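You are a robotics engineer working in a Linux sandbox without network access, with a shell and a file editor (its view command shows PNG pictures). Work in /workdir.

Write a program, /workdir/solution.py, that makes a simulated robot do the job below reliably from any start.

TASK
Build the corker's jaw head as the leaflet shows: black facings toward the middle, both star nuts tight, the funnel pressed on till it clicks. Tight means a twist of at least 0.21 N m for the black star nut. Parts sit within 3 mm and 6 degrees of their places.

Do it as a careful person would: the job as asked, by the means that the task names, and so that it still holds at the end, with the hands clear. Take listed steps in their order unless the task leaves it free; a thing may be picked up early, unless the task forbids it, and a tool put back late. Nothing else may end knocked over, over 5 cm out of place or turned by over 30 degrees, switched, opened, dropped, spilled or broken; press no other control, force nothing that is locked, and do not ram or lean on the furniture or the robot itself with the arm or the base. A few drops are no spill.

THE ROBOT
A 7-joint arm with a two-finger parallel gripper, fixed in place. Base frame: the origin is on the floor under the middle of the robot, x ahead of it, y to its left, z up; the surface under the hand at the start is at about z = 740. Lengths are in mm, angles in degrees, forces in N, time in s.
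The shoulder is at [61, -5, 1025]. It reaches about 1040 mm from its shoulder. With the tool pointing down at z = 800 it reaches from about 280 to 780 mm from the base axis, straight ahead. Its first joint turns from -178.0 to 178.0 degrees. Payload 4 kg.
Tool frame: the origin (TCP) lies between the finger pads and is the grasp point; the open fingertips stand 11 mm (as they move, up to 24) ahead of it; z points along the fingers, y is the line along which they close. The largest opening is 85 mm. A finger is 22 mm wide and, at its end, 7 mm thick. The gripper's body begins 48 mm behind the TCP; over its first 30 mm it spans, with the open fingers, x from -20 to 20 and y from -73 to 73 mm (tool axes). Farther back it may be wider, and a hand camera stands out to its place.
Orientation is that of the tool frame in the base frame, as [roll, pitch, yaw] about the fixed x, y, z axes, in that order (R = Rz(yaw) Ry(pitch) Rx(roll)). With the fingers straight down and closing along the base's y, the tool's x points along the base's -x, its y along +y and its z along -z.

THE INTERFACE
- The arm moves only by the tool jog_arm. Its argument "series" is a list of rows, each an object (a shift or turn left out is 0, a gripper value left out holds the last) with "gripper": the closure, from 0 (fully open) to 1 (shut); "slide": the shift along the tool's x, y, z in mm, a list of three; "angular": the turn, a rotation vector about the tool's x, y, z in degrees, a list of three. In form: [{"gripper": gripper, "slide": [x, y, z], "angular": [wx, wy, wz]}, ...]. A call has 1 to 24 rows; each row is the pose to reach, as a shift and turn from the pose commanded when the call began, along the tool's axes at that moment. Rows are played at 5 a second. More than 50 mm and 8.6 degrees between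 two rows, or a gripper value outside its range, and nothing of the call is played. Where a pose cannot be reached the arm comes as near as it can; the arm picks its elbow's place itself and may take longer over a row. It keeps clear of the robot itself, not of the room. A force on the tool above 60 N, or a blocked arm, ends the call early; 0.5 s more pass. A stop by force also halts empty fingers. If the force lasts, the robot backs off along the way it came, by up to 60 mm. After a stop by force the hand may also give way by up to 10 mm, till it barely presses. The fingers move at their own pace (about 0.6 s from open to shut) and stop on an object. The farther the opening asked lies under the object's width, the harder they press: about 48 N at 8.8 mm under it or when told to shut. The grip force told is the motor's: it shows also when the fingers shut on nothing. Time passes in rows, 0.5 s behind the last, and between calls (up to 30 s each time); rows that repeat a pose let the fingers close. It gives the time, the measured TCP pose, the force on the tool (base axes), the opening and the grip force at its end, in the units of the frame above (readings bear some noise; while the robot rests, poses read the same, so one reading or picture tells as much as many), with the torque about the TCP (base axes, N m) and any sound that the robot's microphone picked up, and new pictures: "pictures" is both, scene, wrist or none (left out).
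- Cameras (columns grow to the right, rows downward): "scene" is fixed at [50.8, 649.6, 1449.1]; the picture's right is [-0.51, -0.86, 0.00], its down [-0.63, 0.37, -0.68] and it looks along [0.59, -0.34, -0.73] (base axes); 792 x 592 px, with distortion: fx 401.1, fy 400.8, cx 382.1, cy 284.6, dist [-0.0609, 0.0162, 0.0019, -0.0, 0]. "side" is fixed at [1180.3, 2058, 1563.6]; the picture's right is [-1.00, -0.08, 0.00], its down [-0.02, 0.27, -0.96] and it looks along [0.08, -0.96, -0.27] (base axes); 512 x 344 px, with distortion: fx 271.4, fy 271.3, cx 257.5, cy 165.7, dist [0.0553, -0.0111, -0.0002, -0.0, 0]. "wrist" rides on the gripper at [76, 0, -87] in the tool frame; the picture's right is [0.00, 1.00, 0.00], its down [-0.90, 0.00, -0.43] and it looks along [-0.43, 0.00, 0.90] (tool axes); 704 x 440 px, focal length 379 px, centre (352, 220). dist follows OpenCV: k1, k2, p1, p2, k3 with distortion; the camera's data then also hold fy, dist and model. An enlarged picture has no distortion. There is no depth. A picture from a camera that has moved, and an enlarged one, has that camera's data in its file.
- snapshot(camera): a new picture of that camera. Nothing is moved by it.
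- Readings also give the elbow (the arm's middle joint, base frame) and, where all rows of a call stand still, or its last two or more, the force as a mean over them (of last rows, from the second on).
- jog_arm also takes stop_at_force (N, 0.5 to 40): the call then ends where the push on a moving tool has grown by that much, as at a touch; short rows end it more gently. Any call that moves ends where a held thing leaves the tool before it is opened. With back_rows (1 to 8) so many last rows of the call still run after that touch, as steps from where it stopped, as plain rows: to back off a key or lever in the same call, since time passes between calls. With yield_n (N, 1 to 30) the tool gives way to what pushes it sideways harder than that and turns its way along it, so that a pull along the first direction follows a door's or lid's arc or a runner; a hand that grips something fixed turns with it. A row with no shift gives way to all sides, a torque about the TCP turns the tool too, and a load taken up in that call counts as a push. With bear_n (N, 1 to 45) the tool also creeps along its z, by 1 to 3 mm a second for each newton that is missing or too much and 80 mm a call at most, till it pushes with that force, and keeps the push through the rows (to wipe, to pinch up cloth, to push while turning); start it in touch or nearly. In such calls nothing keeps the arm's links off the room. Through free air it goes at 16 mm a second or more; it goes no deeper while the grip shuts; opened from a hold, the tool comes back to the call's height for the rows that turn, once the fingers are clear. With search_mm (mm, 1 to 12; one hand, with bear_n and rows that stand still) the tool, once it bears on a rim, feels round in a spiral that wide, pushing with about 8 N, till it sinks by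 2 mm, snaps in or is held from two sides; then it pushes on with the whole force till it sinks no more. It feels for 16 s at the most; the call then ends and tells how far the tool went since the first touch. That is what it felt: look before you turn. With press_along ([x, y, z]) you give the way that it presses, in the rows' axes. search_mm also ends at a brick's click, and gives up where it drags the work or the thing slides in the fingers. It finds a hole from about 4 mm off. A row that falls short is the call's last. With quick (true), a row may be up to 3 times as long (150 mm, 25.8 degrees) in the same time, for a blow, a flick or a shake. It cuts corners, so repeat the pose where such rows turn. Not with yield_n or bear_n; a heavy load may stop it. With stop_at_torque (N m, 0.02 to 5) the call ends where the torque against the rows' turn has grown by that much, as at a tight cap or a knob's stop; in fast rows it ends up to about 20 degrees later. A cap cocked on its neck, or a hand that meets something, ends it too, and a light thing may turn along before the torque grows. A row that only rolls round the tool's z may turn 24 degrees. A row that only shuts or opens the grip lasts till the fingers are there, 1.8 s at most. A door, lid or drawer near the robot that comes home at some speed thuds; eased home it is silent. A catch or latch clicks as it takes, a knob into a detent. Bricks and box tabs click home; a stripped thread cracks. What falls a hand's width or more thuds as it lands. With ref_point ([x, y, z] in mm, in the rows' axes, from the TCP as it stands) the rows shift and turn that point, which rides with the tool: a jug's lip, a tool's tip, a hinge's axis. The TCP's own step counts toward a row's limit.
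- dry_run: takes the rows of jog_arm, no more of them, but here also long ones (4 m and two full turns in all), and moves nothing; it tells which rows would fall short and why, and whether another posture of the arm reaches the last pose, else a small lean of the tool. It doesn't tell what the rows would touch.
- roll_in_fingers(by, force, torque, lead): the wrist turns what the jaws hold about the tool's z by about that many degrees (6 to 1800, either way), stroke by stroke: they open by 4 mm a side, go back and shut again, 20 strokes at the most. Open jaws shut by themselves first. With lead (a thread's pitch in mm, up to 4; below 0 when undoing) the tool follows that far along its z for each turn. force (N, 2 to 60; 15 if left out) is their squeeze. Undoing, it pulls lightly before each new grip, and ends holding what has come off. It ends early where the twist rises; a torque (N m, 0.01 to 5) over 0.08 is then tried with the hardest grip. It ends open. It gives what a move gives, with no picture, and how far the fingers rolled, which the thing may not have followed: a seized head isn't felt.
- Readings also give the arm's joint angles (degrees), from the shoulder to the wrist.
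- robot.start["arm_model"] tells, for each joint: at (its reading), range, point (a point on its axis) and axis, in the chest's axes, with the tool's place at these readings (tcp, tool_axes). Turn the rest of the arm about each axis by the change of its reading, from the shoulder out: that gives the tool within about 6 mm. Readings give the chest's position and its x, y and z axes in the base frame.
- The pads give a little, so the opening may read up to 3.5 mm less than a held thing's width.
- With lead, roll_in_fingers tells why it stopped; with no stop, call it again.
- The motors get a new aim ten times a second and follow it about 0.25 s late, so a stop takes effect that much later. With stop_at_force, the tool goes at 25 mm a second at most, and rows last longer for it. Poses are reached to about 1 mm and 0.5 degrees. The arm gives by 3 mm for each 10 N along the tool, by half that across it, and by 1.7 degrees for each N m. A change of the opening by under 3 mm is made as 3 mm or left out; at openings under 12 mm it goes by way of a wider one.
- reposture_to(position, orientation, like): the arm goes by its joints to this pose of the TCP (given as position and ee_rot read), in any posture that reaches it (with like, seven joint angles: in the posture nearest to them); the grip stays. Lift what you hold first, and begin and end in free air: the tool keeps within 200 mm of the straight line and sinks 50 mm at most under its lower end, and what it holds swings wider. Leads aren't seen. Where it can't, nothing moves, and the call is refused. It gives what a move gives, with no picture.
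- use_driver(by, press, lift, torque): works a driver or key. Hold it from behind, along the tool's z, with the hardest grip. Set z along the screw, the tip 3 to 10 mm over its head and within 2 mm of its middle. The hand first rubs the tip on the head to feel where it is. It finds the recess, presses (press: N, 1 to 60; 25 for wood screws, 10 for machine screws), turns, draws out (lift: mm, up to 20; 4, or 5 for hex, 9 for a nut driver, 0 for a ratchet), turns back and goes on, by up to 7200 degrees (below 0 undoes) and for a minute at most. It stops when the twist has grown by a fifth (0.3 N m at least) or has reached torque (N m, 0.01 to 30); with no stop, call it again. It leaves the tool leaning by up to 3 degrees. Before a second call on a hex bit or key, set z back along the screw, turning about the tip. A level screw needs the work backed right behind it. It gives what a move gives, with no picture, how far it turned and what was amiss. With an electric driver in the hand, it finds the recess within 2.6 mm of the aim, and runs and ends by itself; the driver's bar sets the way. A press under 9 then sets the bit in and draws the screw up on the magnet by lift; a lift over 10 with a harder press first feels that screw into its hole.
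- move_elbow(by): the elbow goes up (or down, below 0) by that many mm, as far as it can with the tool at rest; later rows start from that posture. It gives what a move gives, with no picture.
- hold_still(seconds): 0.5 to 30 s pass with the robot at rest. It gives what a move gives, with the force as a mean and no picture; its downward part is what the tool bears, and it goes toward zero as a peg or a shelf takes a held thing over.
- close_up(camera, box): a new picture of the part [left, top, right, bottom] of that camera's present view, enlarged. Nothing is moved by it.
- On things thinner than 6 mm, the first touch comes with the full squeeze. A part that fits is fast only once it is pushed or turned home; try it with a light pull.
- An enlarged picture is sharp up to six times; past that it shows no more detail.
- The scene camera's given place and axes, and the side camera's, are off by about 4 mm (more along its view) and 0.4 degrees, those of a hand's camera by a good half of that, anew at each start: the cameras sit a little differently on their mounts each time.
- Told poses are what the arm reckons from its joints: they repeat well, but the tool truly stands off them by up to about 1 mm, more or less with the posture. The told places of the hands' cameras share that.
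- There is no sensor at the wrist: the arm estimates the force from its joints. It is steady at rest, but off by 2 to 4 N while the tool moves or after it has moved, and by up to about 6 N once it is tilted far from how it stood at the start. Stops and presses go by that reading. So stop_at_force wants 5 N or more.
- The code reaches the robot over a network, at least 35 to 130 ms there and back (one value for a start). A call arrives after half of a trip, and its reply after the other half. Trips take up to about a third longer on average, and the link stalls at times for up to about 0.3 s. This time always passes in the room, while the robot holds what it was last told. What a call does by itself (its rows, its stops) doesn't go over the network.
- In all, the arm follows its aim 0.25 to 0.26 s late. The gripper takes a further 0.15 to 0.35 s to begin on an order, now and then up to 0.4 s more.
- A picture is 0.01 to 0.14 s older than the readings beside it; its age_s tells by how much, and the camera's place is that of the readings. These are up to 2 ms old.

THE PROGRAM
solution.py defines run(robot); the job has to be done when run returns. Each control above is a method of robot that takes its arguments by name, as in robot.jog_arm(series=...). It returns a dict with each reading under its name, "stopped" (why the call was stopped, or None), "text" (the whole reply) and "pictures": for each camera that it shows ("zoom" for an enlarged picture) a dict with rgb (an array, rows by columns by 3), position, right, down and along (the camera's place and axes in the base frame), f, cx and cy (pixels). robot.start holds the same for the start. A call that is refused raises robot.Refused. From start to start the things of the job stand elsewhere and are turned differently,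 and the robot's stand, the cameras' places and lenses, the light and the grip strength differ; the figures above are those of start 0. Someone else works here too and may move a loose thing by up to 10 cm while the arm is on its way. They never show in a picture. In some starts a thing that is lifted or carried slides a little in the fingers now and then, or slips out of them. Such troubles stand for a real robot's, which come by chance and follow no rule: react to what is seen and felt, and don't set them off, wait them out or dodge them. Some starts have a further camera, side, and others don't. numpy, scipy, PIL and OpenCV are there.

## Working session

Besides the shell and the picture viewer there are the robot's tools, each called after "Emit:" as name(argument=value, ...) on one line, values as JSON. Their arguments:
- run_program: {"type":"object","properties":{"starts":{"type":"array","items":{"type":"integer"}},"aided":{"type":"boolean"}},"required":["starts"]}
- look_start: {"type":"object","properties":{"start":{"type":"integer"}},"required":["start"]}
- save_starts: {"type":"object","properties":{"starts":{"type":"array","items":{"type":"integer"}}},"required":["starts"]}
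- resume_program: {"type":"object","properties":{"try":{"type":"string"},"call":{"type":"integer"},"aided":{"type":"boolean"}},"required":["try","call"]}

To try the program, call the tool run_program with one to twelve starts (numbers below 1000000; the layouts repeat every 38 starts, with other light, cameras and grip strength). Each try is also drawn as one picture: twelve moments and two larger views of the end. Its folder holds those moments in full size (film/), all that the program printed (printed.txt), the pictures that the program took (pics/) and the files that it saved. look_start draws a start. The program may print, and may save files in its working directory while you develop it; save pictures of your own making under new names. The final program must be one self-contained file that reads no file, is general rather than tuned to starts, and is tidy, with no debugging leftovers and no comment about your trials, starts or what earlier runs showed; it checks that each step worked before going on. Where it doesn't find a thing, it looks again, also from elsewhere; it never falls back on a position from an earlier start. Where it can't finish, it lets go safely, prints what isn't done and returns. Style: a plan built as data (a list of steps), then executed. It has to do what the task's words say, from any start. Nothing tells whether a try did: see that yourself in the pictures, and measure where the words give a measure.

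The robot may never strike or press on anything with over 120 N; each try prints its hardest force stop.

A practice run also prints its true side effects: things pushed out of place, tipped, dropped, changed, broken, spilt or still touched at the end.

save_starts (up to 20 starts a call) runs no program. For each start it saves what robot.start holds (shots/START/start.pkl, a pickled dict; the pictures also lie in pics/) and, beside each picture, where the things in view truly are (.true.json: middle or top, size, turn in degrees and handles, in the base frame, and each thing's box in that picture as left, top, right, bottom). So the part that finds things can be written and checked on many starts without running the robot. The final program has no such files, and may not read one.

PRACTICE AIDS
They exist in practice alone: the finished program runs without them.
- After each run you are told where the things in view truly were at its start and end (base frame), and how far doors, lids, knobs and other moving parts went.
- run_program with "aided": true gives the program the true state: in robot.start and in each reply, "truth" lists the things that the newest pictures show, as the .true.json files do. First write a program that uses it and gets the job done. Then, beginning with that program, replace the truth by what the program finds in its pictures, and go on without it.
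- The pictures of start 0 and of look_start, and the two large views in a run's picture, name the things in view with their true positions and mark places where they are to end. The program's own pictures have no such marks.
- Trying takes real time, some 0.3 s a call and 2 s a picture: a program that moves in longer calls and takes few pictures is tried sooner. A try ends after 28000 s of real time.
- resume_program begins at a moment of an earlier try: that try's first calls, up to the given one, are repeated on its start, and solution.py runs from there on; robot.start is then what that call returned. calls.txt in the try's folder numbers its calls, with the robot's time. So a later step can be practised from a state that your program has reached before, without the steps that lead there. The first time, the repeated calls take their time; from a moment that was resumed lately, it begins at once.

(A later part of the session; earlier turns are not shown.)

View /workdir/pics/m.png

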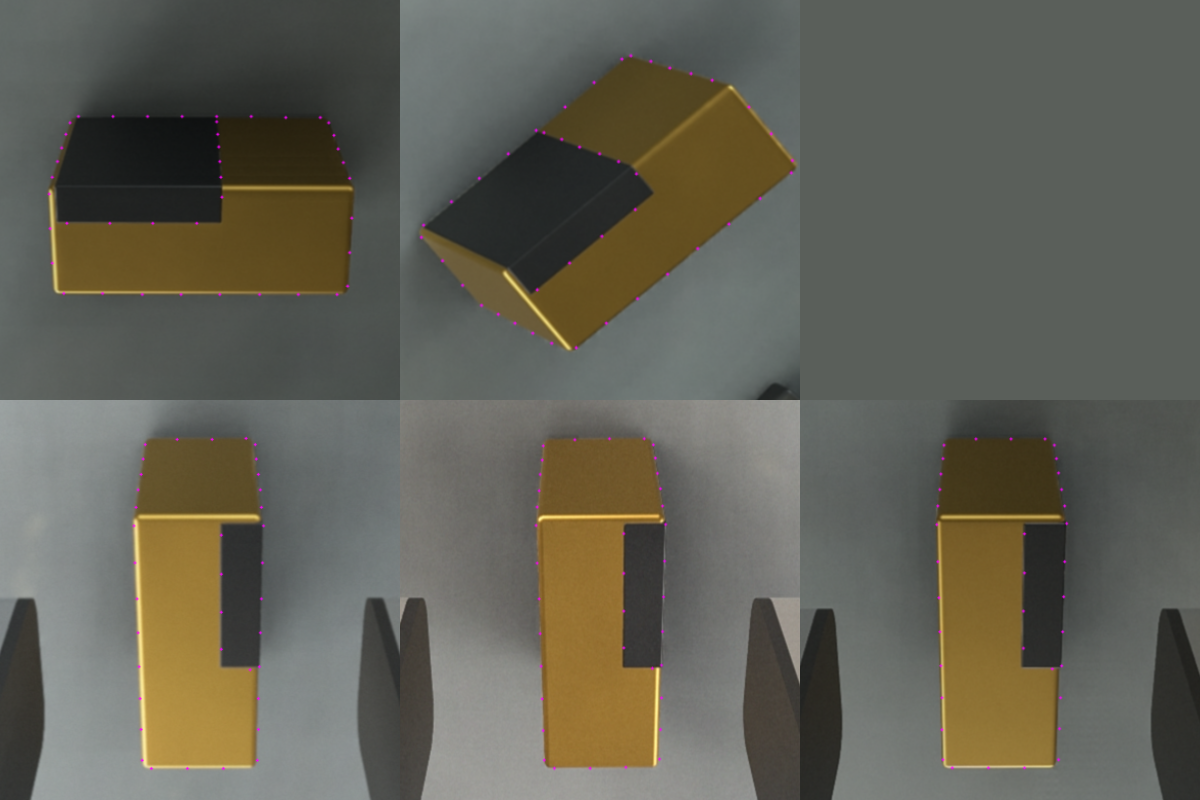

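```bash
cd /workdir/dev; wc -l p*.py dbg.py x3.py; cat mk.sh; cat p1_geometry.py
```

```text
  293 p1_geometry.py
  228 p2_view.py
  211 p3_arm.py
  392 p4_bench.py
  242 p5_pick.py
  349 p6_job.py
   80 dbg.py
   21 x3.py
 1816 total
#!/bin/bash
cd /workdir/dev; cat p1_geometry.py p2_view.py p3_arm.py p4_bench.py p5_pick.py p6_job.py > ../solution.py
[ "$1" = clean ] || cat dbg.py $1 >> ../solution.py
python3 -m py_compile ../solution.py; rm -rf ../__pycache__
"""Builds the corker's jaw head: bush, four jaws, four springs, cover, two star nuts, funnel.

Everything is found with the hand camera, by fitting edge models of the parts to its pictures.
Poses are 4 x 4 matrices in the base frame; lengths are in mm, angles in degrees.
"""
from dataclasses import dataclass, replace
from functools import cache, cached_property, partial
from itertools import product

import cv2
import numpy as np
from numpy.linalg import inv, norm
from scipy.optimize import least_squares
from scipy.spatial.transform import Rotation


class Trouble(Exception):
    """A try at a step went wrong; the step may be tried again."""


class GiveUp(Exception):
    """The job cannot be finished."""


# ---------------------------------------------------------------- poses

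def shift(x=0.0, y=0.0, z=0.0):
    pose = np.eye(4)
    pose[:3, 3] = x, y, z
    return pose


def turn(x=0.0, y=0.0, z=0.0):
    """The turn by a rotation vector."""
    pose = np.eye(4)
    pose[:3, :3] = Rotation.from_rotvec([x, y, z], degrees=True).as_matrix()
    return pose


def turn_of(pose):
    return Rotation.from_matrix(pose[:3, :3]).as_rotvec(degrees=True)


def apply(pose, points):
    return np.asarray(points, float) @ pose[:3, :3].T + pose[:3, 3]


def nudged(pose, step):
    """The pose shifted by step[:3] and turned about its own origin by step[3:], in the outer axes."""
    return shift(*(pose[:3, 3] + step[:3])) @ turn(*step[3:6]) @ shift(*-pose[:3, 3]) @ pose


def at_height(pose, z):
    return shift(z=z - pose[2, 3]) @ pose


def heading(vector):
    return np.degrees(np.arctan2(vector[1], vector[0]))


def wrap(angle):
    return (angle + 180.0) % 360.0 - 180.0


def apart(a, b):
    """Level distance between two poses."""
    return norm(a[:2, 3] - b[:2, 3])


def fingers_down(yaw, lean=0.0):
    """Tool orientation with the camera toward yaw and the fingers leaning that way by lean."""
    return turn(z=yaw) @ turn(x=180) @ turn(y=lean)


def yaw_of(tool):
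    """The yaw that fingers_down would be given for this tool pose."""
    return wrap(heading(tool[:, 1]) + 90)


def grid(*axes):
    return np.stack(np.meshgrid(*axes, indexing="ij"), -1).reshape(-1, len(axes))


# ---------------------------------------------------------------- edge models
# A model has one row for each sample on an edge: place, direction, the normals of the two faces
# that meet there, and a flag for edges that show only where they form the outline.

X, Y, Z = np.eye(3)


def line(a, b, face=Z, other=Z, outline=False, pitch=2.0):
    a, b = np.array(a, float), np.array(b, float)
    count = int(np.clip(norm(b - a) / pitch, 2, 24))
    margin = min(0.3, 1.5 / norm(b - a))
    places = a + np.linspace(margin, 1 - margin, count)[:, None] * (b - a)
    return np.hstack([places, np.tile([*(b - a) / norm(b - a), *face, *other, outline], (count, 1))])


def outline(corners, z):
    return np.vstack([line((*a, z), (*b, z)) for a, b in zip(corners, corners[1:])])


def ring(radius, z, face=(0, 1), other=(0, 1), only_outline=False, x=0.0, y=0.0):
    """A level circle; its faces' normals are given as (outward, upward)."""
    angle = np.linspace(0, 2 * np.pi, int(np.clip(4 * radius, 24, 60)), endpoint=False)
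    out = np.stack([np.cos(angle), np.sin(angle), 0 * angle], 1)
    return np.hstack([radius * out + [x, y, z], np.cross(Z, out), face[0] * out + face[1] * Z,
                      other[0] * out + other[1] * Z, np.full((len(angle), 1), only_outline)])


def moved(pose, edges):
    turned = [edges[:, i:i + 3] @ pose[:3, :3].T for i in (3, 6, 9)]
    return np.hstack([apply(pose, edges[:, :3]), *turned, edges[:, 12:]])


def lathe(profile, creases=()):
    """A turned body from its (radius, z) profile, foot first; creases lists its sharp corners."""
    slopes = [(z1 - z0, r0 - r1) for (r0, z0), (r1, z1) in zip(profile, profile[1:])]
    normals = [(0, -1), *(np.array(slope) / norm(slope) for slope in slopes), (0, 1)]
    rings = [ring(r, z, normals[i], normals[i + 1], i not in creases) for i, (r, z) in enumerate(profile)]
    flanks = []
    for (r0, z0), (r1, z1), (out, up) in zip(profile, profile[1:], normals[1:]):
        if z1 - z0 > 3:
            sides = [apply(turn(z=half), (out, 0, up)) for half in (-2.5, 2.5)]
            flank = line((r0, 0, z0), (r1, 0, z1), *sides, outline=True)
            flanks += [moved(turn(z=angle), flank) for angle in range(0, 360, 5)]
    return np.vstack(rings + flanks)


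def rounded(a, b, face, other, radius):
    """An edge between two faces. With a radius it shows only as an outline."""
    if not radius:
        return line(a, b, face, other)
    normals = [mix / norm(mix) for mix in (face + share * (other - face) for share in (0, 0.37, 0.63, 1))]
    axis = -radius * (face + other) / (1 + face @ other)
    offsets = [axis + radius * (n0 + n1) / norm(n0 + n1) for n0, n1 in zip(normals, normals[1:])]
    return np.vstack([line(a + offset, b + offset, n0, n1, outline=True)
                      for offset, n0, n1 in zip(offsets, normals, normals[1:])])


def prism(corners, half_height, radius=0.0):
    """An upright prism over a counter-clockwise polygon."""
    corners = [np.array([*corner, 0.0]) for corner in corners]
    sides = list(zip(corners, corners[1:] + corners[:1]))
    normals = [np.cross(b - a, Z) / norm(b - a) for a, b in sides]
    up, edges = half_height * Z, []
    for i, (a, b) in enumerate(sides):
        edges += [rounded(a + up, b + up, normals[i], Z, radius),
                  rounded(a - up, b - up, normals[i], -Z, radius),
                  rounded(a - up, a + up, normals[i], normals[i - 1], radius)]
    return np.vstack(edges)


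def block(x, y, z, radius=0.0):
    return prism([(x, -y), (x, y), (-x, y), (-x, -y)], z, radius)


def both_ends(edges):
    return np.vstack([edges, moved(turn(x=180), edges)])


def jaw_edges():
    """The black facing lies on the -y side, toward the +x end."""
    top = outline([(-2.9, -9), (-2.9, -3.2), (21, -3.2)], 15)
    under = moved(shift(z=-30), top) * np.r_[np.ones(6), -np.ones(6), 1]
    return np.vstack([block(22, 9, 15, 1.15), top, under, line((-2.9, -9.1, -15), (-2.9, -9.1, 15), -Y, -Y)])


def nut_edges():
    """A six-lobed head on a hub that shows only from below."""
    corners = [apply(turn(z=angle), 15.1 * X)[:2] for angle in range(0, 360, 60)]
    below = (0, -1)
    return np.vstack([moved(shift(z=2.2), prism(corners, 5.8, 1.3)), ring(4.2, 8),
                      ring(4.2, -8, below, below), ring(8, -8, below, below)])


def housing_edges():
    """The top face with its pocket; the origin lies in the middle of that face."""
    side = outline([(31.5, -31.5), (31.5, 0.5), (48.3, 0.5), (48.3, 17.5), (31.5, 17.5), (31.5, 31.5)], 0)
    rim = outline([(58, -93), (58, 93), (-58, 93), (-58, -93), (58, -93)], 0)
    collars = [ring(11, DECK, y=y) for y in (STUD, -STUD)]
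    return np.vstack([rim, ring(11.9, FLOOR), *collars, *(moved(turn(z=90 * k), side) for k in range(4))])


# Heights over the housing's top face, and the studs' distance from its middle.
TABLE, FLOOR, DECK, LID, STUD_TIP = -35.0, -14.0, 16.0, 24.0, 32.0
STUD = 76.0
NOMINAL_TABLE = 740.0
# Middles and half sizes of the boxes that make up the housing: floor, walls, frame, tab, post, stud.
HOUSING_BOXES = [((side * x, side * y, z), half) for side in (1, -1) for (x, y, z), half in (
    ((35, 0, -24.5), (23, 93, 10.5)), ((0, 52.5, -24.5), (58, 40.5, 10.5)),
    ((45, 0, -17.5), (13, 93, 17.5)), ((0, 62, -17.5), (58, 31, 17.5)),
    ((46, 0, -27), (20, 102, 8)), ((0, 82, -27), (66, 20, 8)), ((0, 104, -30), (13, 20, 5)),
    ((0, STUD, 8), (10, 10, 8)), ((0, STUD, 24), (4.5, 4.5, 8)))]


@dataclass(frozen=True, eq=False)
class Kind:
    """A kind of part. Its frame lies in its middle, z up as it is built in."""
    name: str
    paint: str
    areas: tuple            # the least and the greatest area of the patch that gives it away in a picture
    count: int
    half: tuple             # half its size
    width: float            # where the fingers hold it, along its y
    rests: list             # the ways it can lie: height of its middle and turn; the usual one first
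    edges: np.ndarray
    period: float = 0.0     # it looks the same after this turn about z; 0 if it is round
    reversible: bool = False
    squeeze: float = 9.0    # how far under its width the fingers are sent
    waist: float = 0.0      # height of its widest part
    proof: float = 0.5      # the least match that tells it from its empty seat

    @property
    def patch(self):
        """Parts without a colour show as a dark patch: their hole or their body."""
        return "dark" if self.paint in ("grey", "black") else self.paint

    @property
    def freedom(self):
        """The doubt, in its own axes, about the pose of a part that may lie anyhow."""
        return 10, 10, 10, 20, 20, 20 * bool(self.period)

    @cached_property
    def spots(self):
        """Points just under its surface."""
        edges = self.edges[np.linspace(0, len(self.edges) - 1, 48).astype(int)]
        outward = edges[:, 6:9] + edges[:, 9:12]
        return edges[:, :3] - 2 * outward / norm(outward, axis=1, keepdims=True)

    def rest(self, index=0):
        height, vector = self.rests[index]
        return shift(z=height) @ turn(*vector)

    def uprightness(self, pose):
        """1 if it stands the right way up at that pose, 0 on its side, -1 on its head."""
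        return abs(pose[2, 2]) if self.reversible else pose[2, 2]


BUSH = Kind("outlet bush", "grey", (60, 500), 1, (11.5, 11.5, 6), 23.0, [(6, 0 * X), (11.5, 90 * X)],
            np.vstack([lathe([(10.8, -6), (11.5, -5.3), (11.5, 5.3), (10.8, 6)]), both_ends(ring(7.95, 5.3))]),
            reversible=True, proof=0.78)
JAW = Kind("jaw", "yellow", (300, 2200), 4, (22, 9, 15), 18.2,
           [(15, 0 * X), (9, 90 * X), (9, -90 * X), (22, 90 * Y), (22, -90 * Y), (15, 180 * X)],
           jaw_edges(), period=360)
SPRING = Kind("spring", "red", (100, 750), 4, (8, 8, 14), 16.0, [(14, 0 * X), (8, 90 * X)],
              lathe([(6.9, -14), (8, -12.9), (8, 12.9), (6.9, 14)]), reversible=True)
COVER = Kind("cover", "grey", (250, 900), 1, (92, 28, 4), 56.0, [(16, 0 * X), (4, 0 * X)],
             np.vstack([block(92, 28, 4), both_ends(np.vstack([
                 ring(15.1, 4), ring(4.4, 4, x=STUD), ring(4.4, 4, x=-STUD)]))]), period=180, proof=0.35)
NUT = Kind("star nut", "black", (100, 1300), 2, (15, 15, 8), 30.0,
           [(8, 0 * X), (8, 180 * X), (15, 90 * X), (15, 90 * Y)], nut_edges(),
           period=60, waist=2.0, proof=0.7)
FUNNEL = Kind("funnel", "yellow", (1000, 3400), 1, (25, 25, 17), 50.0,
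              [(17, 0 * X), (20.7, 65.6 * X), (17, 180 * X)],
              np.vstack([lathe([(15, -17), (25, 5), (25, 17)], creases=(2,)), ring(22, 17),
                         ring(12, -17, (0, -1), (0, -1))]), squeeze=6.0, waist=10.0)
KINDS = (BUSH, JAW, SPRING, COVER, NUT, FUNNEL)
HOUSING_EDGES = housing_edges()


# ---------------------------------------------------------------- the hand

def tip_reach(opening):
    """How far the fingertips stand ahead of the TCP; they swing forward as they close."""
    return np.sqrt(57.5 ** 2 - (opening / 2 - 5.5) ** 2) - 33.3


def hand_boxes(opening):
    """(low, high) corners, in tool axes, of the boxes that make up fingers, body and camera."""
    side, tip = opening / 2, tip_reach(opening)
    finger = [((-11, side, tip - 38), (11, side + 7, tip)),
              ((-10, side, tip - 38), (10, side + 14, tip - 5)),
              ((-19, side, tip - 62), (19, side + 33, tip - 36)),
              ((-19, 0, -100), (19, 75, -52))]
    mirrored = [((a[0], -b[1], a[2]), (b[0], -a[1], b[2])) for a, b in finger]
    rest = [((-56, -45, -220), (40, 45, -80)), ((40, -45, -180), (97, 45, -82))]
    return np.array(finger + mirrored + rest, float)


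@cache
def hand_points(opening):
    return np.vstack([grid(*(np.linspace(a, b, int(np.clip((b - a) / 7, 2, 5))) for a, b in zip(*box)))
                      for box in hand_boxes(opening)])


def crosses(eye, points, boxes):
    """For each point, whether the line of sight to it passes through one of the boxes."""
    ray = (points - eye)[:, None, None, :]
    cuts = (boxes - eye) / np.where(abs(ray) < 1e-6, 1e-6, ray)
    enter, leave = cuts.min(2).max(-1), cuts.max(2).min(-1)
    return ((enter < leave) & (enter < 1) & (leave > 0)).any(1)
```

```bash
cd /workdir/dev; cat p2_view.py; cat p3_arm.py
```

```text
# ---------------------------------------------------------------- pictures

class View:
    """A picture of the hand camera, with the tool's pose and opening when it was taken."""

    def __init__(self, picture, tool, opening, mount, white):
        self.rgb, self.tool, self.opening, self.white = picture["rgb"], tool, opening, white
        self.size = np.array(self.rgb.shape[1::-1])
        self.f, self.centre = picture["f"], np.array([picture["cx"], picture["cy"]]) - 0.5
        self.told = shift(*picture["position"])
        axes = np.stack([picture["right"], picture["down"], picture["along"]], 1)
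        self.told[:3, :3] = Rotation.from_matrix(axes).as_matrix()
        self.blockers = []              # (pose, half size) of boxes that hide what lies behind them
        self.remount(mount)

    def remount(self, mount):
        """Corrects the told camera pose by the error of the camera's mount."""
        self.camera = self.told @ mount
        self.eye = self.camera[:3, 3]

    def pixels(self, points):
        local = (np.asarray(points, float) - self.eye) @ self.camera[:3, :3]
        return self.centre + self.f * local[..., :2] / np.maximum(local[..., 2:], 1.0)

    def on_level(self, pixels, z):
        flat = (np.asarray(pixels, float) - self.centre) / self.f
        rays = np.concatenate([flat, np.ones_like(flat[..., :1])], -1) @ self.camera[:3, :3].T
        return self.eye + rays * (z - self.eye[2]) / np.minimum(rays[..., 2:], -0.05)

    def scale(self, point):
        """Pixels for each mm at that point."""
        return self.f / max((point - self.eye) @ self.camera[:3, 2], 1.0)

    def shows(self, points, border=4):
        """Which points lie in the picture and are hidden neither by the fingers nor by a blocker."""
        pixels, to_tool = self.pixels(points), inv(self.tool)
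        inside = ((pixels > border) & (pixels < self.size - 1 - border)).all(1)
        fingers = hand_boxes(self.opening)[:8] + np.array([[[-1, -0.5, -1], [1, 0.5, 1]]])
        for local, boxes in [(to_tool, fingers)] + [(inv(pose), np.array([[-half, half]]))
                                                    for pose, half in self.blockers]:
            inside &= ~crosses(apply(local, self.eye), apply(local, points), boxes)
        return inside

    def facing(self, edges):
        """The placed edges that the camera can see."""
        toward = self.eye - edges[:, :3]
        first, second = (toward * edges[:, 6:9]).sum(1) > 0, (toward * edges[:, 9:12]).sum(1) > 0
        return np.where(edges[:, 12] > 0, first != second, first | second)

    def visible(self, edges):
        keep = self.facing(edges)
        keep[keep] = self.shows(edges[keep, :3])
        return keep

    def trace(self, edges):
        """Pixels of placed edges, and their directions in the picture."""
        pixels = self.pixels(edges[:, :3])
        along = self.pixels(edges[:, :3] + 0.1 * edges[:, 3:6]) - pixels
        return pixels, along / np.maximum(norm(along, axis=1, keepdims=True), 1e-9)

    @cached_property
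    def tone(self):
        return np.log(cv2.GaussianBlur(self.rgb.astype(np.float32), (0, 0), 0.8) + 12)

    @cached_property
    def smooth(self):
        return cv2.GaussianBlur(self.rgb.astype(np.float32), (0, 0), 1.0) + 4

    @cached_property
    def paints(self):
        """Masks of the picture's colours, judged against the table's."""
        red, green, blue = np.moveaxis(self.smooth / self.white, 2, 0)
        masks = {"red": (red > 1.9 * green) & (red > 1.9 * blue),
                 "yellow": (green > 1.45 * blue) & (red > 1.8 * blue) & (red < 1.9 * green),
                 "green": (green > 1.1 * red) & (2 * green > 1.13 * (red + blue))}
        grey = ~(masks["red"] | masks["yellow"] | masks["green"])
        return {**masks, "grey": grey, "black": grey & (green < 0.85)}

    @cached_property
    def table(self):
        """Mask of the table: the largest stretch of the picture without edges."""
        tone = cv2.GaussianBlur(self.tone, (0, 0), 0.9)
        slope = np.sqrt((cv2.Sobel(tone, cv2.CV_32F, 1, 0) ** 2 + cv2.Sobel(tone, cv2.CV_32F, 0, 1) ** 2).mean(2)) / 8
        edges = cv2.morphologyEx((slope > max(0.02, 3.3 * np.median(slope))).astype(np.uint8),
                                 cv2.MORPH_CLOSE, np.ones((3, 3)))
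        _, labels, stats, _ = cv2.connectedComponentsWithStats(1 - edges, connectivity=4)
        return labels == 1 + np.argmax(stats[1:, cv2.CC_STAT_AREA])

    def table_colour(self):
        return np.median(self.smooth[self.table], axis=0)

    def share(self, mask, points):
        """The share of the points in sight that fall on the mask."""
        columns, rows = np.rint(self.pixels(points[self.shows(points)])).astype(int).T
        return mask[rows, columns].mean() if len(rows) else 0.0

    def edge_field(self, shrink):
        """Edge strength and doubled edge angle as a complex picture, shrunk by that factor."""
        tone = cv2.resize(self.tone, None, fx=shrink, fy=shrink, interpolation=cv2.INTER_AREA)
        slope = (cv2.Sobel(tone, cv2.CV_32F, 1, 0) + 1j * cv2.Sobel(tone, cv2.CV_32F, 0, 1)) / 8
        return (slope ** 2).mean(2) / ((abs(slope) ** 2).mean(2) + 0.04 ** 2)

    def snap_to_edges(self, edges, reach):
        """For placed edges, the picture's edge within reach pixels: its pixel, normal and strength."""
        pixels, along = self.trace(edges)
        normal = along[:, ::-1] * [-1, 1]
        steps = np.arange(-reach - 7.5, reach + 7.6, 0.5)
        profile = 0
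        for aside in (-2, -1, 0, 1, 2):
            spots = (pixels + aside * along)[:, None] + normal[:, None] * steps[:, None]
            profile = profile + cv2.remap(self.tone, spots.astype(np.float32), None, cv2.INTER_CUBIC,
                                          borderMode=cv2.BORDER_REPLICATE) / 5
        slope, steps = norm(profile[:, 2:] - profile[:, :-2], axis=2), steps[2:-2]
        before, here, after = slope[:, :-2], slope[:, 1:-1], slope[:, 2:]
        peaks = np.where((here >= before) & (here >= after) & (abs(steps) < reach + 0.6), here, 0)
        best = np.argmax(np.sqrt(peaks) * np.exp(-0.5 * (steps / reach) ** 2), axis=1)
        before, here, after, peak = (v[np.arange(len(best)), best] for v in (before, here, after, peaks))
        offset = steps[best] + 0.25 * np.clip((before - after) / np.minimum(before - 2 * here + after, -1e-9), -1, 1)
        grain = np.percentile(slope, 35, axis=1)
        return pixels + normal * offset[:, None], normal, peak - 2 * grain

    def match(self, edges):
        """The share of the placed edges that the picture bears out."""
        expected = self.facing(edges).sum()
        edges = edges[self.visible(edges)]
        if len(edges) < 12:
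            return 0.0
        slack = max(0.9, 0.4 * self.scale(edges[:, :3].mean(0)))
        found, _, strength = self.snap_to_edges(edges, slack + 1)
        close = norm(found - self.pixels(edges[:, :3]), axis=1) < slack
        return np.sum(close * np.clip(strength / WEAK_EDGE - 1, 0, 1)) / max(len(edges), 0.4 * expected)


WEAK_EDGE = 0.012
FINE = (1.6, 0.8, 0.5)


def sweep(view, model, poses, reach):
    """The poses, each slid on its level by up to reach mm to where it fits best, best first."""
    middle = poses[0][:3, 3]
    shrink = min(1.0, 1.6 / view.scale(middle))
    field = view.edge_field(shrink)
    span = int(np.ceil(reach * view.scale(middle) * shrink))
    field = np.pad(field, span + 1)
    slides = grid(np.arange(-span, span + 1), np.arange(-span, span + 1))
    ranked = []
    for pose in poses:
        edges = moved(pose, model)
        edges = edges[view.visible(edges)]
        if len(edges) < 12:
            continue
        pixels, along = view.trace(edges[::1 + len(edges) // 130])
        cells = np.rint((pixels + 0.5) * shrink - 0.5).astype(int) + span + 1
        seen = field[cells[:, 1] + slides[:, 1:], cells[:, 0] + slides[:, :1]]
        scores = -(seen @ (along[:, 0] - 1j * along[:, 1]) ** 2).real / (len(cells) + 10)
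        best = np.argmax(scores)
        place = view.on_level(view.pixels(pose[:3, 3]) + slides[best] / shrink, pose[2, 3])
        ranked.append((scores[best], shift(*(place - pose[:3, 3])) @ pose))
    return [pose for _, pose in sorted(ranked, key=lambda pair: -pair[0])]


def solve(views, model, arrange, doubt, reaches):
    """Fits numbers, near zero within doubt, so that the model meets the edges in all views.

    arrange(numbers, view) gives the model's pose for that view; reaches are the search widths in mm.
    """
    doubt = np.array(doubt, float)
    free = doubt > 0
    numbers = np.zeros(len(doubt))

    def misfit(values):
        numbers[free] = values
        errors = [((view.pixels(apply(arrange(numbers, view), points)) - found) * normal).sum(1) / slack
                  for view, points, found, normal, slack in pairs]
        errors = np.concatenate(errors)
        return np.r_[np.sign(errors) * np.sqrt(np.log1p(errors ** 2)), 2 * values / doubt[free]]

    for reach in reaches:
        pairs = []
        for view in views:
            edges = moved(arrange(numbers, view), model)
            keep = view.visible(edges)
            if keep.sum() >= 12:
                width = max(2.0, reach * view.scale(edges[keep, :3].mean(0)))
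                found, normal, strength = view.snap_to_edges(edges[keep], width)
                good = strength > 1.5 * WEAK_EDGE
                pairs.append((view, model[keep, :3][good], found[good], normal[good], max(0.6, width / 4)))
        if pairs:
            numbers[free] = least_squares(misfit, numbers[free], max_nfev=15).x
    return numbers


def refine(views, model, pose, doubt, axes=np.eye(4), reaches=FINE):
    """The model's pose fitted to the views, and how well it matches. doubt is meant in the given axes."""
    local = inv(axes) @ pose
    numbers = solve(views, model, lambda step, view: axes @ nudged(local, step), doubt, reaches)
    pose = axes @ nudged(local, numbers)
    return pose, np.mean([view.match(moved(pose, model)) for view in views])


def patches(view, z, others=None):
    """(colour, place at height z, area in mm2) of the patches that stand out from the table.

    others is a mask of further pixels to be reported, under the colour "any".
    """
    view.white = view.table_colour()
    scale, green = view.scale(view.on_level(view.centre, z)), view.smooth[..., 1]
    span = 2 * int(9 * scale) + 1
    light = cv2.resize(cv2.medianBlur(cv2.resize(view.rgb[..., 1], None, fx=0.25, fy=0.25), span), tuple(view.size))
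    masks = {colour: view.paints[colour] for colour in ("red", "yellow", "green")}
    masks["dark"] = view.paints["grey"] & (green < 0.72 * light) & (green < 0.62 * cv2.dilate(green, np.ones((span, span))))
    if others is not None:
        masks["any"] = others
    off_table = cv2.distanceTransform((~view.table).astype(np.uint8), cv2.DIST_L2, 3) / scale
    border = cv2.convexHull(cv2.findNonZero(view.table.astype(np.uint8)))
    found = []
    for colour, mask in masks.items():
        mask = cv2.morphologyEx(mask.astype(np.uint8), cv2.MORPH_OPEN, np.ones((2 * int(2 * scale) + 1,) * 2))
        count, labels, stats, middles = cv2.connectedComponentsWithStats(mask)
        for label in range(1, count):
            place = view.on_level(middles[label], z)
            inward = cv2.pointPolygonTest(border, tuple(middles[label]), True) / scale
            within = inward > 8 or colour not in ("dark", "any")
            if within and off_table[labels == label].min() < (30 if colour == "dark" else 18):
                found.append((colour, place, stats[label, cv2.CC_STAT_AREA] / view.scale(place) ** 2))
    return found


# ---------------------------------------------------------------- the arm

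FULL_OPENING = 85.3
CAMERA = shift(76, 0, -87) @ turn(y=-25.4) @ turn(z=90)


@dataclass(eq=False)
class Thing:
    kind: Kind
    pose: np.ndarray
    views: tuple = ()       # for a part that lies askew or on the housing: the views that it was found in

    def box(self):
        return self.pose, np.array(self.kind.half, float)

    def span(self):
        """Its lowest and highest z."""
        heights = apply(self.pose, self.kind.edges[:, :3])[:, 2]
        return heights.min(), heights.max()


class Arm:
    """Moves the tool to poses in the base frame and takes pictures with the hand camera."""

    def __init__(self, robot):
        self.robot, self.reading = robot, robot.start
        self.aim = self.tool            # the commanded pose, as far as it is known
        self.closure = 0.0
        self.held = None                # the Thing in the fingers, its pose in the tool's frame
        self.let_go_at = None           # where the last part left the fingers
        self.heard = ""                 # sounds since this was last cleared
        self.mount = np.eye(4)          # error of the camera's mount
        self.white = np.ones(3)         # the table's colour in its pictures

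    @property
    def tool(self):
        pose = shift(*self.reading["position"])
        pose[:3, :3] = Rotation.from_euler("xyz", self.reading["ee_rot"], degrees=True).as_matrix()
        return pose

    @property
    def opening(self):
        return self.reading["width"]

    @property
    def spin(self):
        return self.spin_of(self.aim, self.reading["joint angles"][6])

    @staticmethod
    def spin_of(pose, near=0.0):
        """How far the camera is turned from facing outward; the last joint follows this angle."""
        spin = near + wrap(yaw_of(pose) - heading(pose[:, 3]) - near)
        return spin if abs(spin) < 190 else wrap(spin)

    @staticmethod
    def reaches(pose):
        wrist = apply(pose, (0, 0, -310))
        outward = pose[:2, 2] @ pose[:2, 3] / norm(pose[:2, 3])
        return (norm([norm(wrist[:2]) - 61, wrist[2] - 1025]) < 727 and outward > -0.3
                and norm(wrist[:2]) > (270 if pose[2, 2] < -0.98 else 380))

    def raised(self, pose, z):
        """The pose at that height, or as far up toward it as the arm reaches."""
        heights = np.arange(z, pose[2, 3], -4.0)
        return next((at_height(pose, z) for z in heights if self.reaches(at_height(pose, z))), pose)

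    def call(self, control, **arguments):
        try:
            self.reading = control(**arguments)
        except self.robot.Refused as refusal:
            raise Trouble(f"the robot refused a move: {refusal}")
        self.heard += str(self.reading.get("heard", ""))

    def play(self, poses, **options):
        """Goes through the poses in one call and returns why it stopped short, if it did."""
        start, rows = self.aim, [inv(self.aim) @ pose for pose in poses]
        series = [{"gripper": self.closure, "slide": row[:3, 3].tolist(), "angular": turn_of(row).tolist()}
                  for row in rows]
        self.call(self.robot.jog_arm, series=series, **options)
        stopped, self.aim = self.reading["stopped"], poses[-1]
        if stopped:
            way = poses[-1][:3, 3] - start[:3, 3]
            self.aim = self.tool
            if norm(way) > 0.1 and "row's line" in stopped:
                share = (self.tool[:3, 3] - start[:3, 3]) @ way / (way @ way)
                self.aim = shift(*(share - 1) * way) @ poses[-1]
        if self.held and ("left the tool" in str(stopped) or self.reading["gripper_force"] < 4):
            name = self.held.kind.name
            self.forget_part()
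            raise Trouble(f"the {name} slipped out of the fingers")
        return stopped

    def forget_part(self):
        if self.held:
            self.let_go_at, self.held = (self.tool @ self.held.pose)[:3, 3], None

    def path(self, goal, stride):
        """Poses up to the goal, swinging round the base so that the last joint stays in range."""
        spins = self.spin, self.spin_of(goal, self.spin)
        bearings = [heading(pose[:, 3]) for pose in (self.aim, goal)]
        radii = [norm(pose[:2, 3]) for pose in (self.aim, goal)]
        leans = [turn(z=-spin - bearing) @ pose for spin, bearing, pose in zip(spins, bearings, (self.aim, goal))]
        change = turn_of(inv(leans[0]) @ leans[1])
        length = norm([radii[1] - radii[0], np.radians(bearings[1] - bearings[0]) * max(radii),
                       goal[2, 3] - self.aim[2, 3]])
        angle = norm([spins[1] + bearings[1] - spins[0] - bearings[0], norm(change)])
        count = int(max(1, np.ceil(length / stride), np.ceil(angle / 8.0)))
        poses = []
        for share in np.arange(1, count + 1) / count:
            spin, bearing, radius, z = (a + share * (b - a) for a, b in
                                        (spins, bearings, radii, (self.aim[2, 3], goal[2, 3])))
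            pose = turn(z=spin + bearing) @ leans[0] @ turn(*share * change)
            pose[:3, 3] = apply(turn(z=bearing), (radius, 0, z))
            poses.append(pose)
        return poses

    def move(self, goal, stride=40.0, **options):
        """Goes to the pose and returns why it stopped short, if it did."""
        path = self.path(goal, stride)
        for first in range(0, len(path), 24):
            stopped = self.play(path[first:first + 24], **options)
            if stopped:
                return stopped
        self.learn()
        return None

    def learn(self):
        """After a free move the tool stands near the commanded pose, which so becomes better known."""
        error = np.r_[self.tool[:3, 3] - self.aim[:3, 3], turn_of(self.tool @ inv(self.aim))]
        self.aim = nudged(self.aim, error * np.where(abs(error) > [1.2] * 3 + [0.7] * 3, 0.8, 0.25))

    def go(self, goal, stride=40.0, slack=6.0):
        """A move through free air that has to arrive."""
        for _ in range(2):
            stopped = self.move(goal, stride)
            if stopped and "left the tool" not in stopped:
                raise Trouble(f"the move was {stopped}")
            if norm(self.tool[:3, 3] - goal[:3, 3]) < slack / 2:
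                return
        if norm(self.tool[:3, 3] - goal[:3, 3]) > slack:
            raise Trouble("the arm fell short of its goal")

    def rise(self, z):
        goal = self.raised(self.aim, z)
        if goal[2, 3] > self.aim[2, 3] + 2:
            self.go(goal, stride=25, slack=25)

    def travel(self, goal, z):
        """Up to at least that height, across, and down to the goal. Where need be, the hand turns upright."""
        self.rise(z)
        over = self.raised(goal, z)
        if not all(map(self.reaches, self.path(over, 40)[:-1])):
            for pose in (self.aim, goal):
                place = apply(turn(z=heading(pose[:, 3])), (np.clip(norm(pose[:2, 3]), 480, 680), 0, 0))
                self.go(shift(*place[:2], max(z, self.aim[2, 3])) @ fingers_down(yaw_of(pose)), slack=40)
        if over[2, 3] > goal[2, 3] + 2:
            self.go(over, slack=40)
        self.go(goal)

    def feel(self, goal, force=7.0, stride=2.5):
        """Creeps down toward the goal until it meets that force, and returns by how much it stayed short."""
        self.move(goal, stride, stop_at_force=force)
        return self.tool[2, 3] - goal[2, 3]

    def bear(self, force, rows=5, **options):
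        """Pushes along the fingers with that force, eases off again and returns the reading under load."""
        self.play([self.aim] * rows, bear_n=force, **options)
        loaded = self.reading
        self.ease()
        return loaded

    def ease(self):
        """Draws the commanded pose back until the tool barely presses."""
        for _ in range(5):
            push = self.reading["force"][2]
            if push < 3:
                break
            self.aim = self.tool
            self.play([shift(z=0.35 * push) @ self.aim])
        self.aim = self.tool

    def roll(self, **options):
        self.forget_part()
        self.call(self.robot.roll_in_fingers, **options)
        self.aim, self.closure = self.tool, 1 - self.opening / FULL_OPENING
        return self.reading

    def open_to(self, opening):
        """Opens or shuts the fingers; a part that they held is let go."""
        self.forget_part()
        self.closure = float(np.clip(1 - opening / FULL_OPENING, 0, 1))
        self.play([self.aim])

    def view_of(self, reading, name):
        self.reading = {**self.reading, **{key: reading[key] for key in ("position", "ee_rot", "width")
                                           if key in reading}}
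        return View(reading["pictures"][name], self.tool, self.opening, self.mount, self.white)

    def look(self):
        return self.view_of(self.robot.snapshot(camera="wrist"), "wrist")

    def zoom(self, point, size):
        """An enlarged picture of about size mm round that point."""
        wide = self.robot.start["pictures"]["wrist"]
        frame = np.array(wide["rgb"].shape[1::-1])
        local = apply(inv(self.tool @ CAMERA), point)
        half = np.clip(wide["f"] * size / local[2] / frame[1], 1 / 6, 1) * frame / 2
        middle = np.clip([wide["cx"], wide["cy"]] + wide["f"] * local[:2] / local[2], half, frame - half)
        box = [int(value) for value in np.r_[middle - half, middle + half]]
        return self.view_of(self.robot.close_up(camera="wrist", box=box), "zoom")
```

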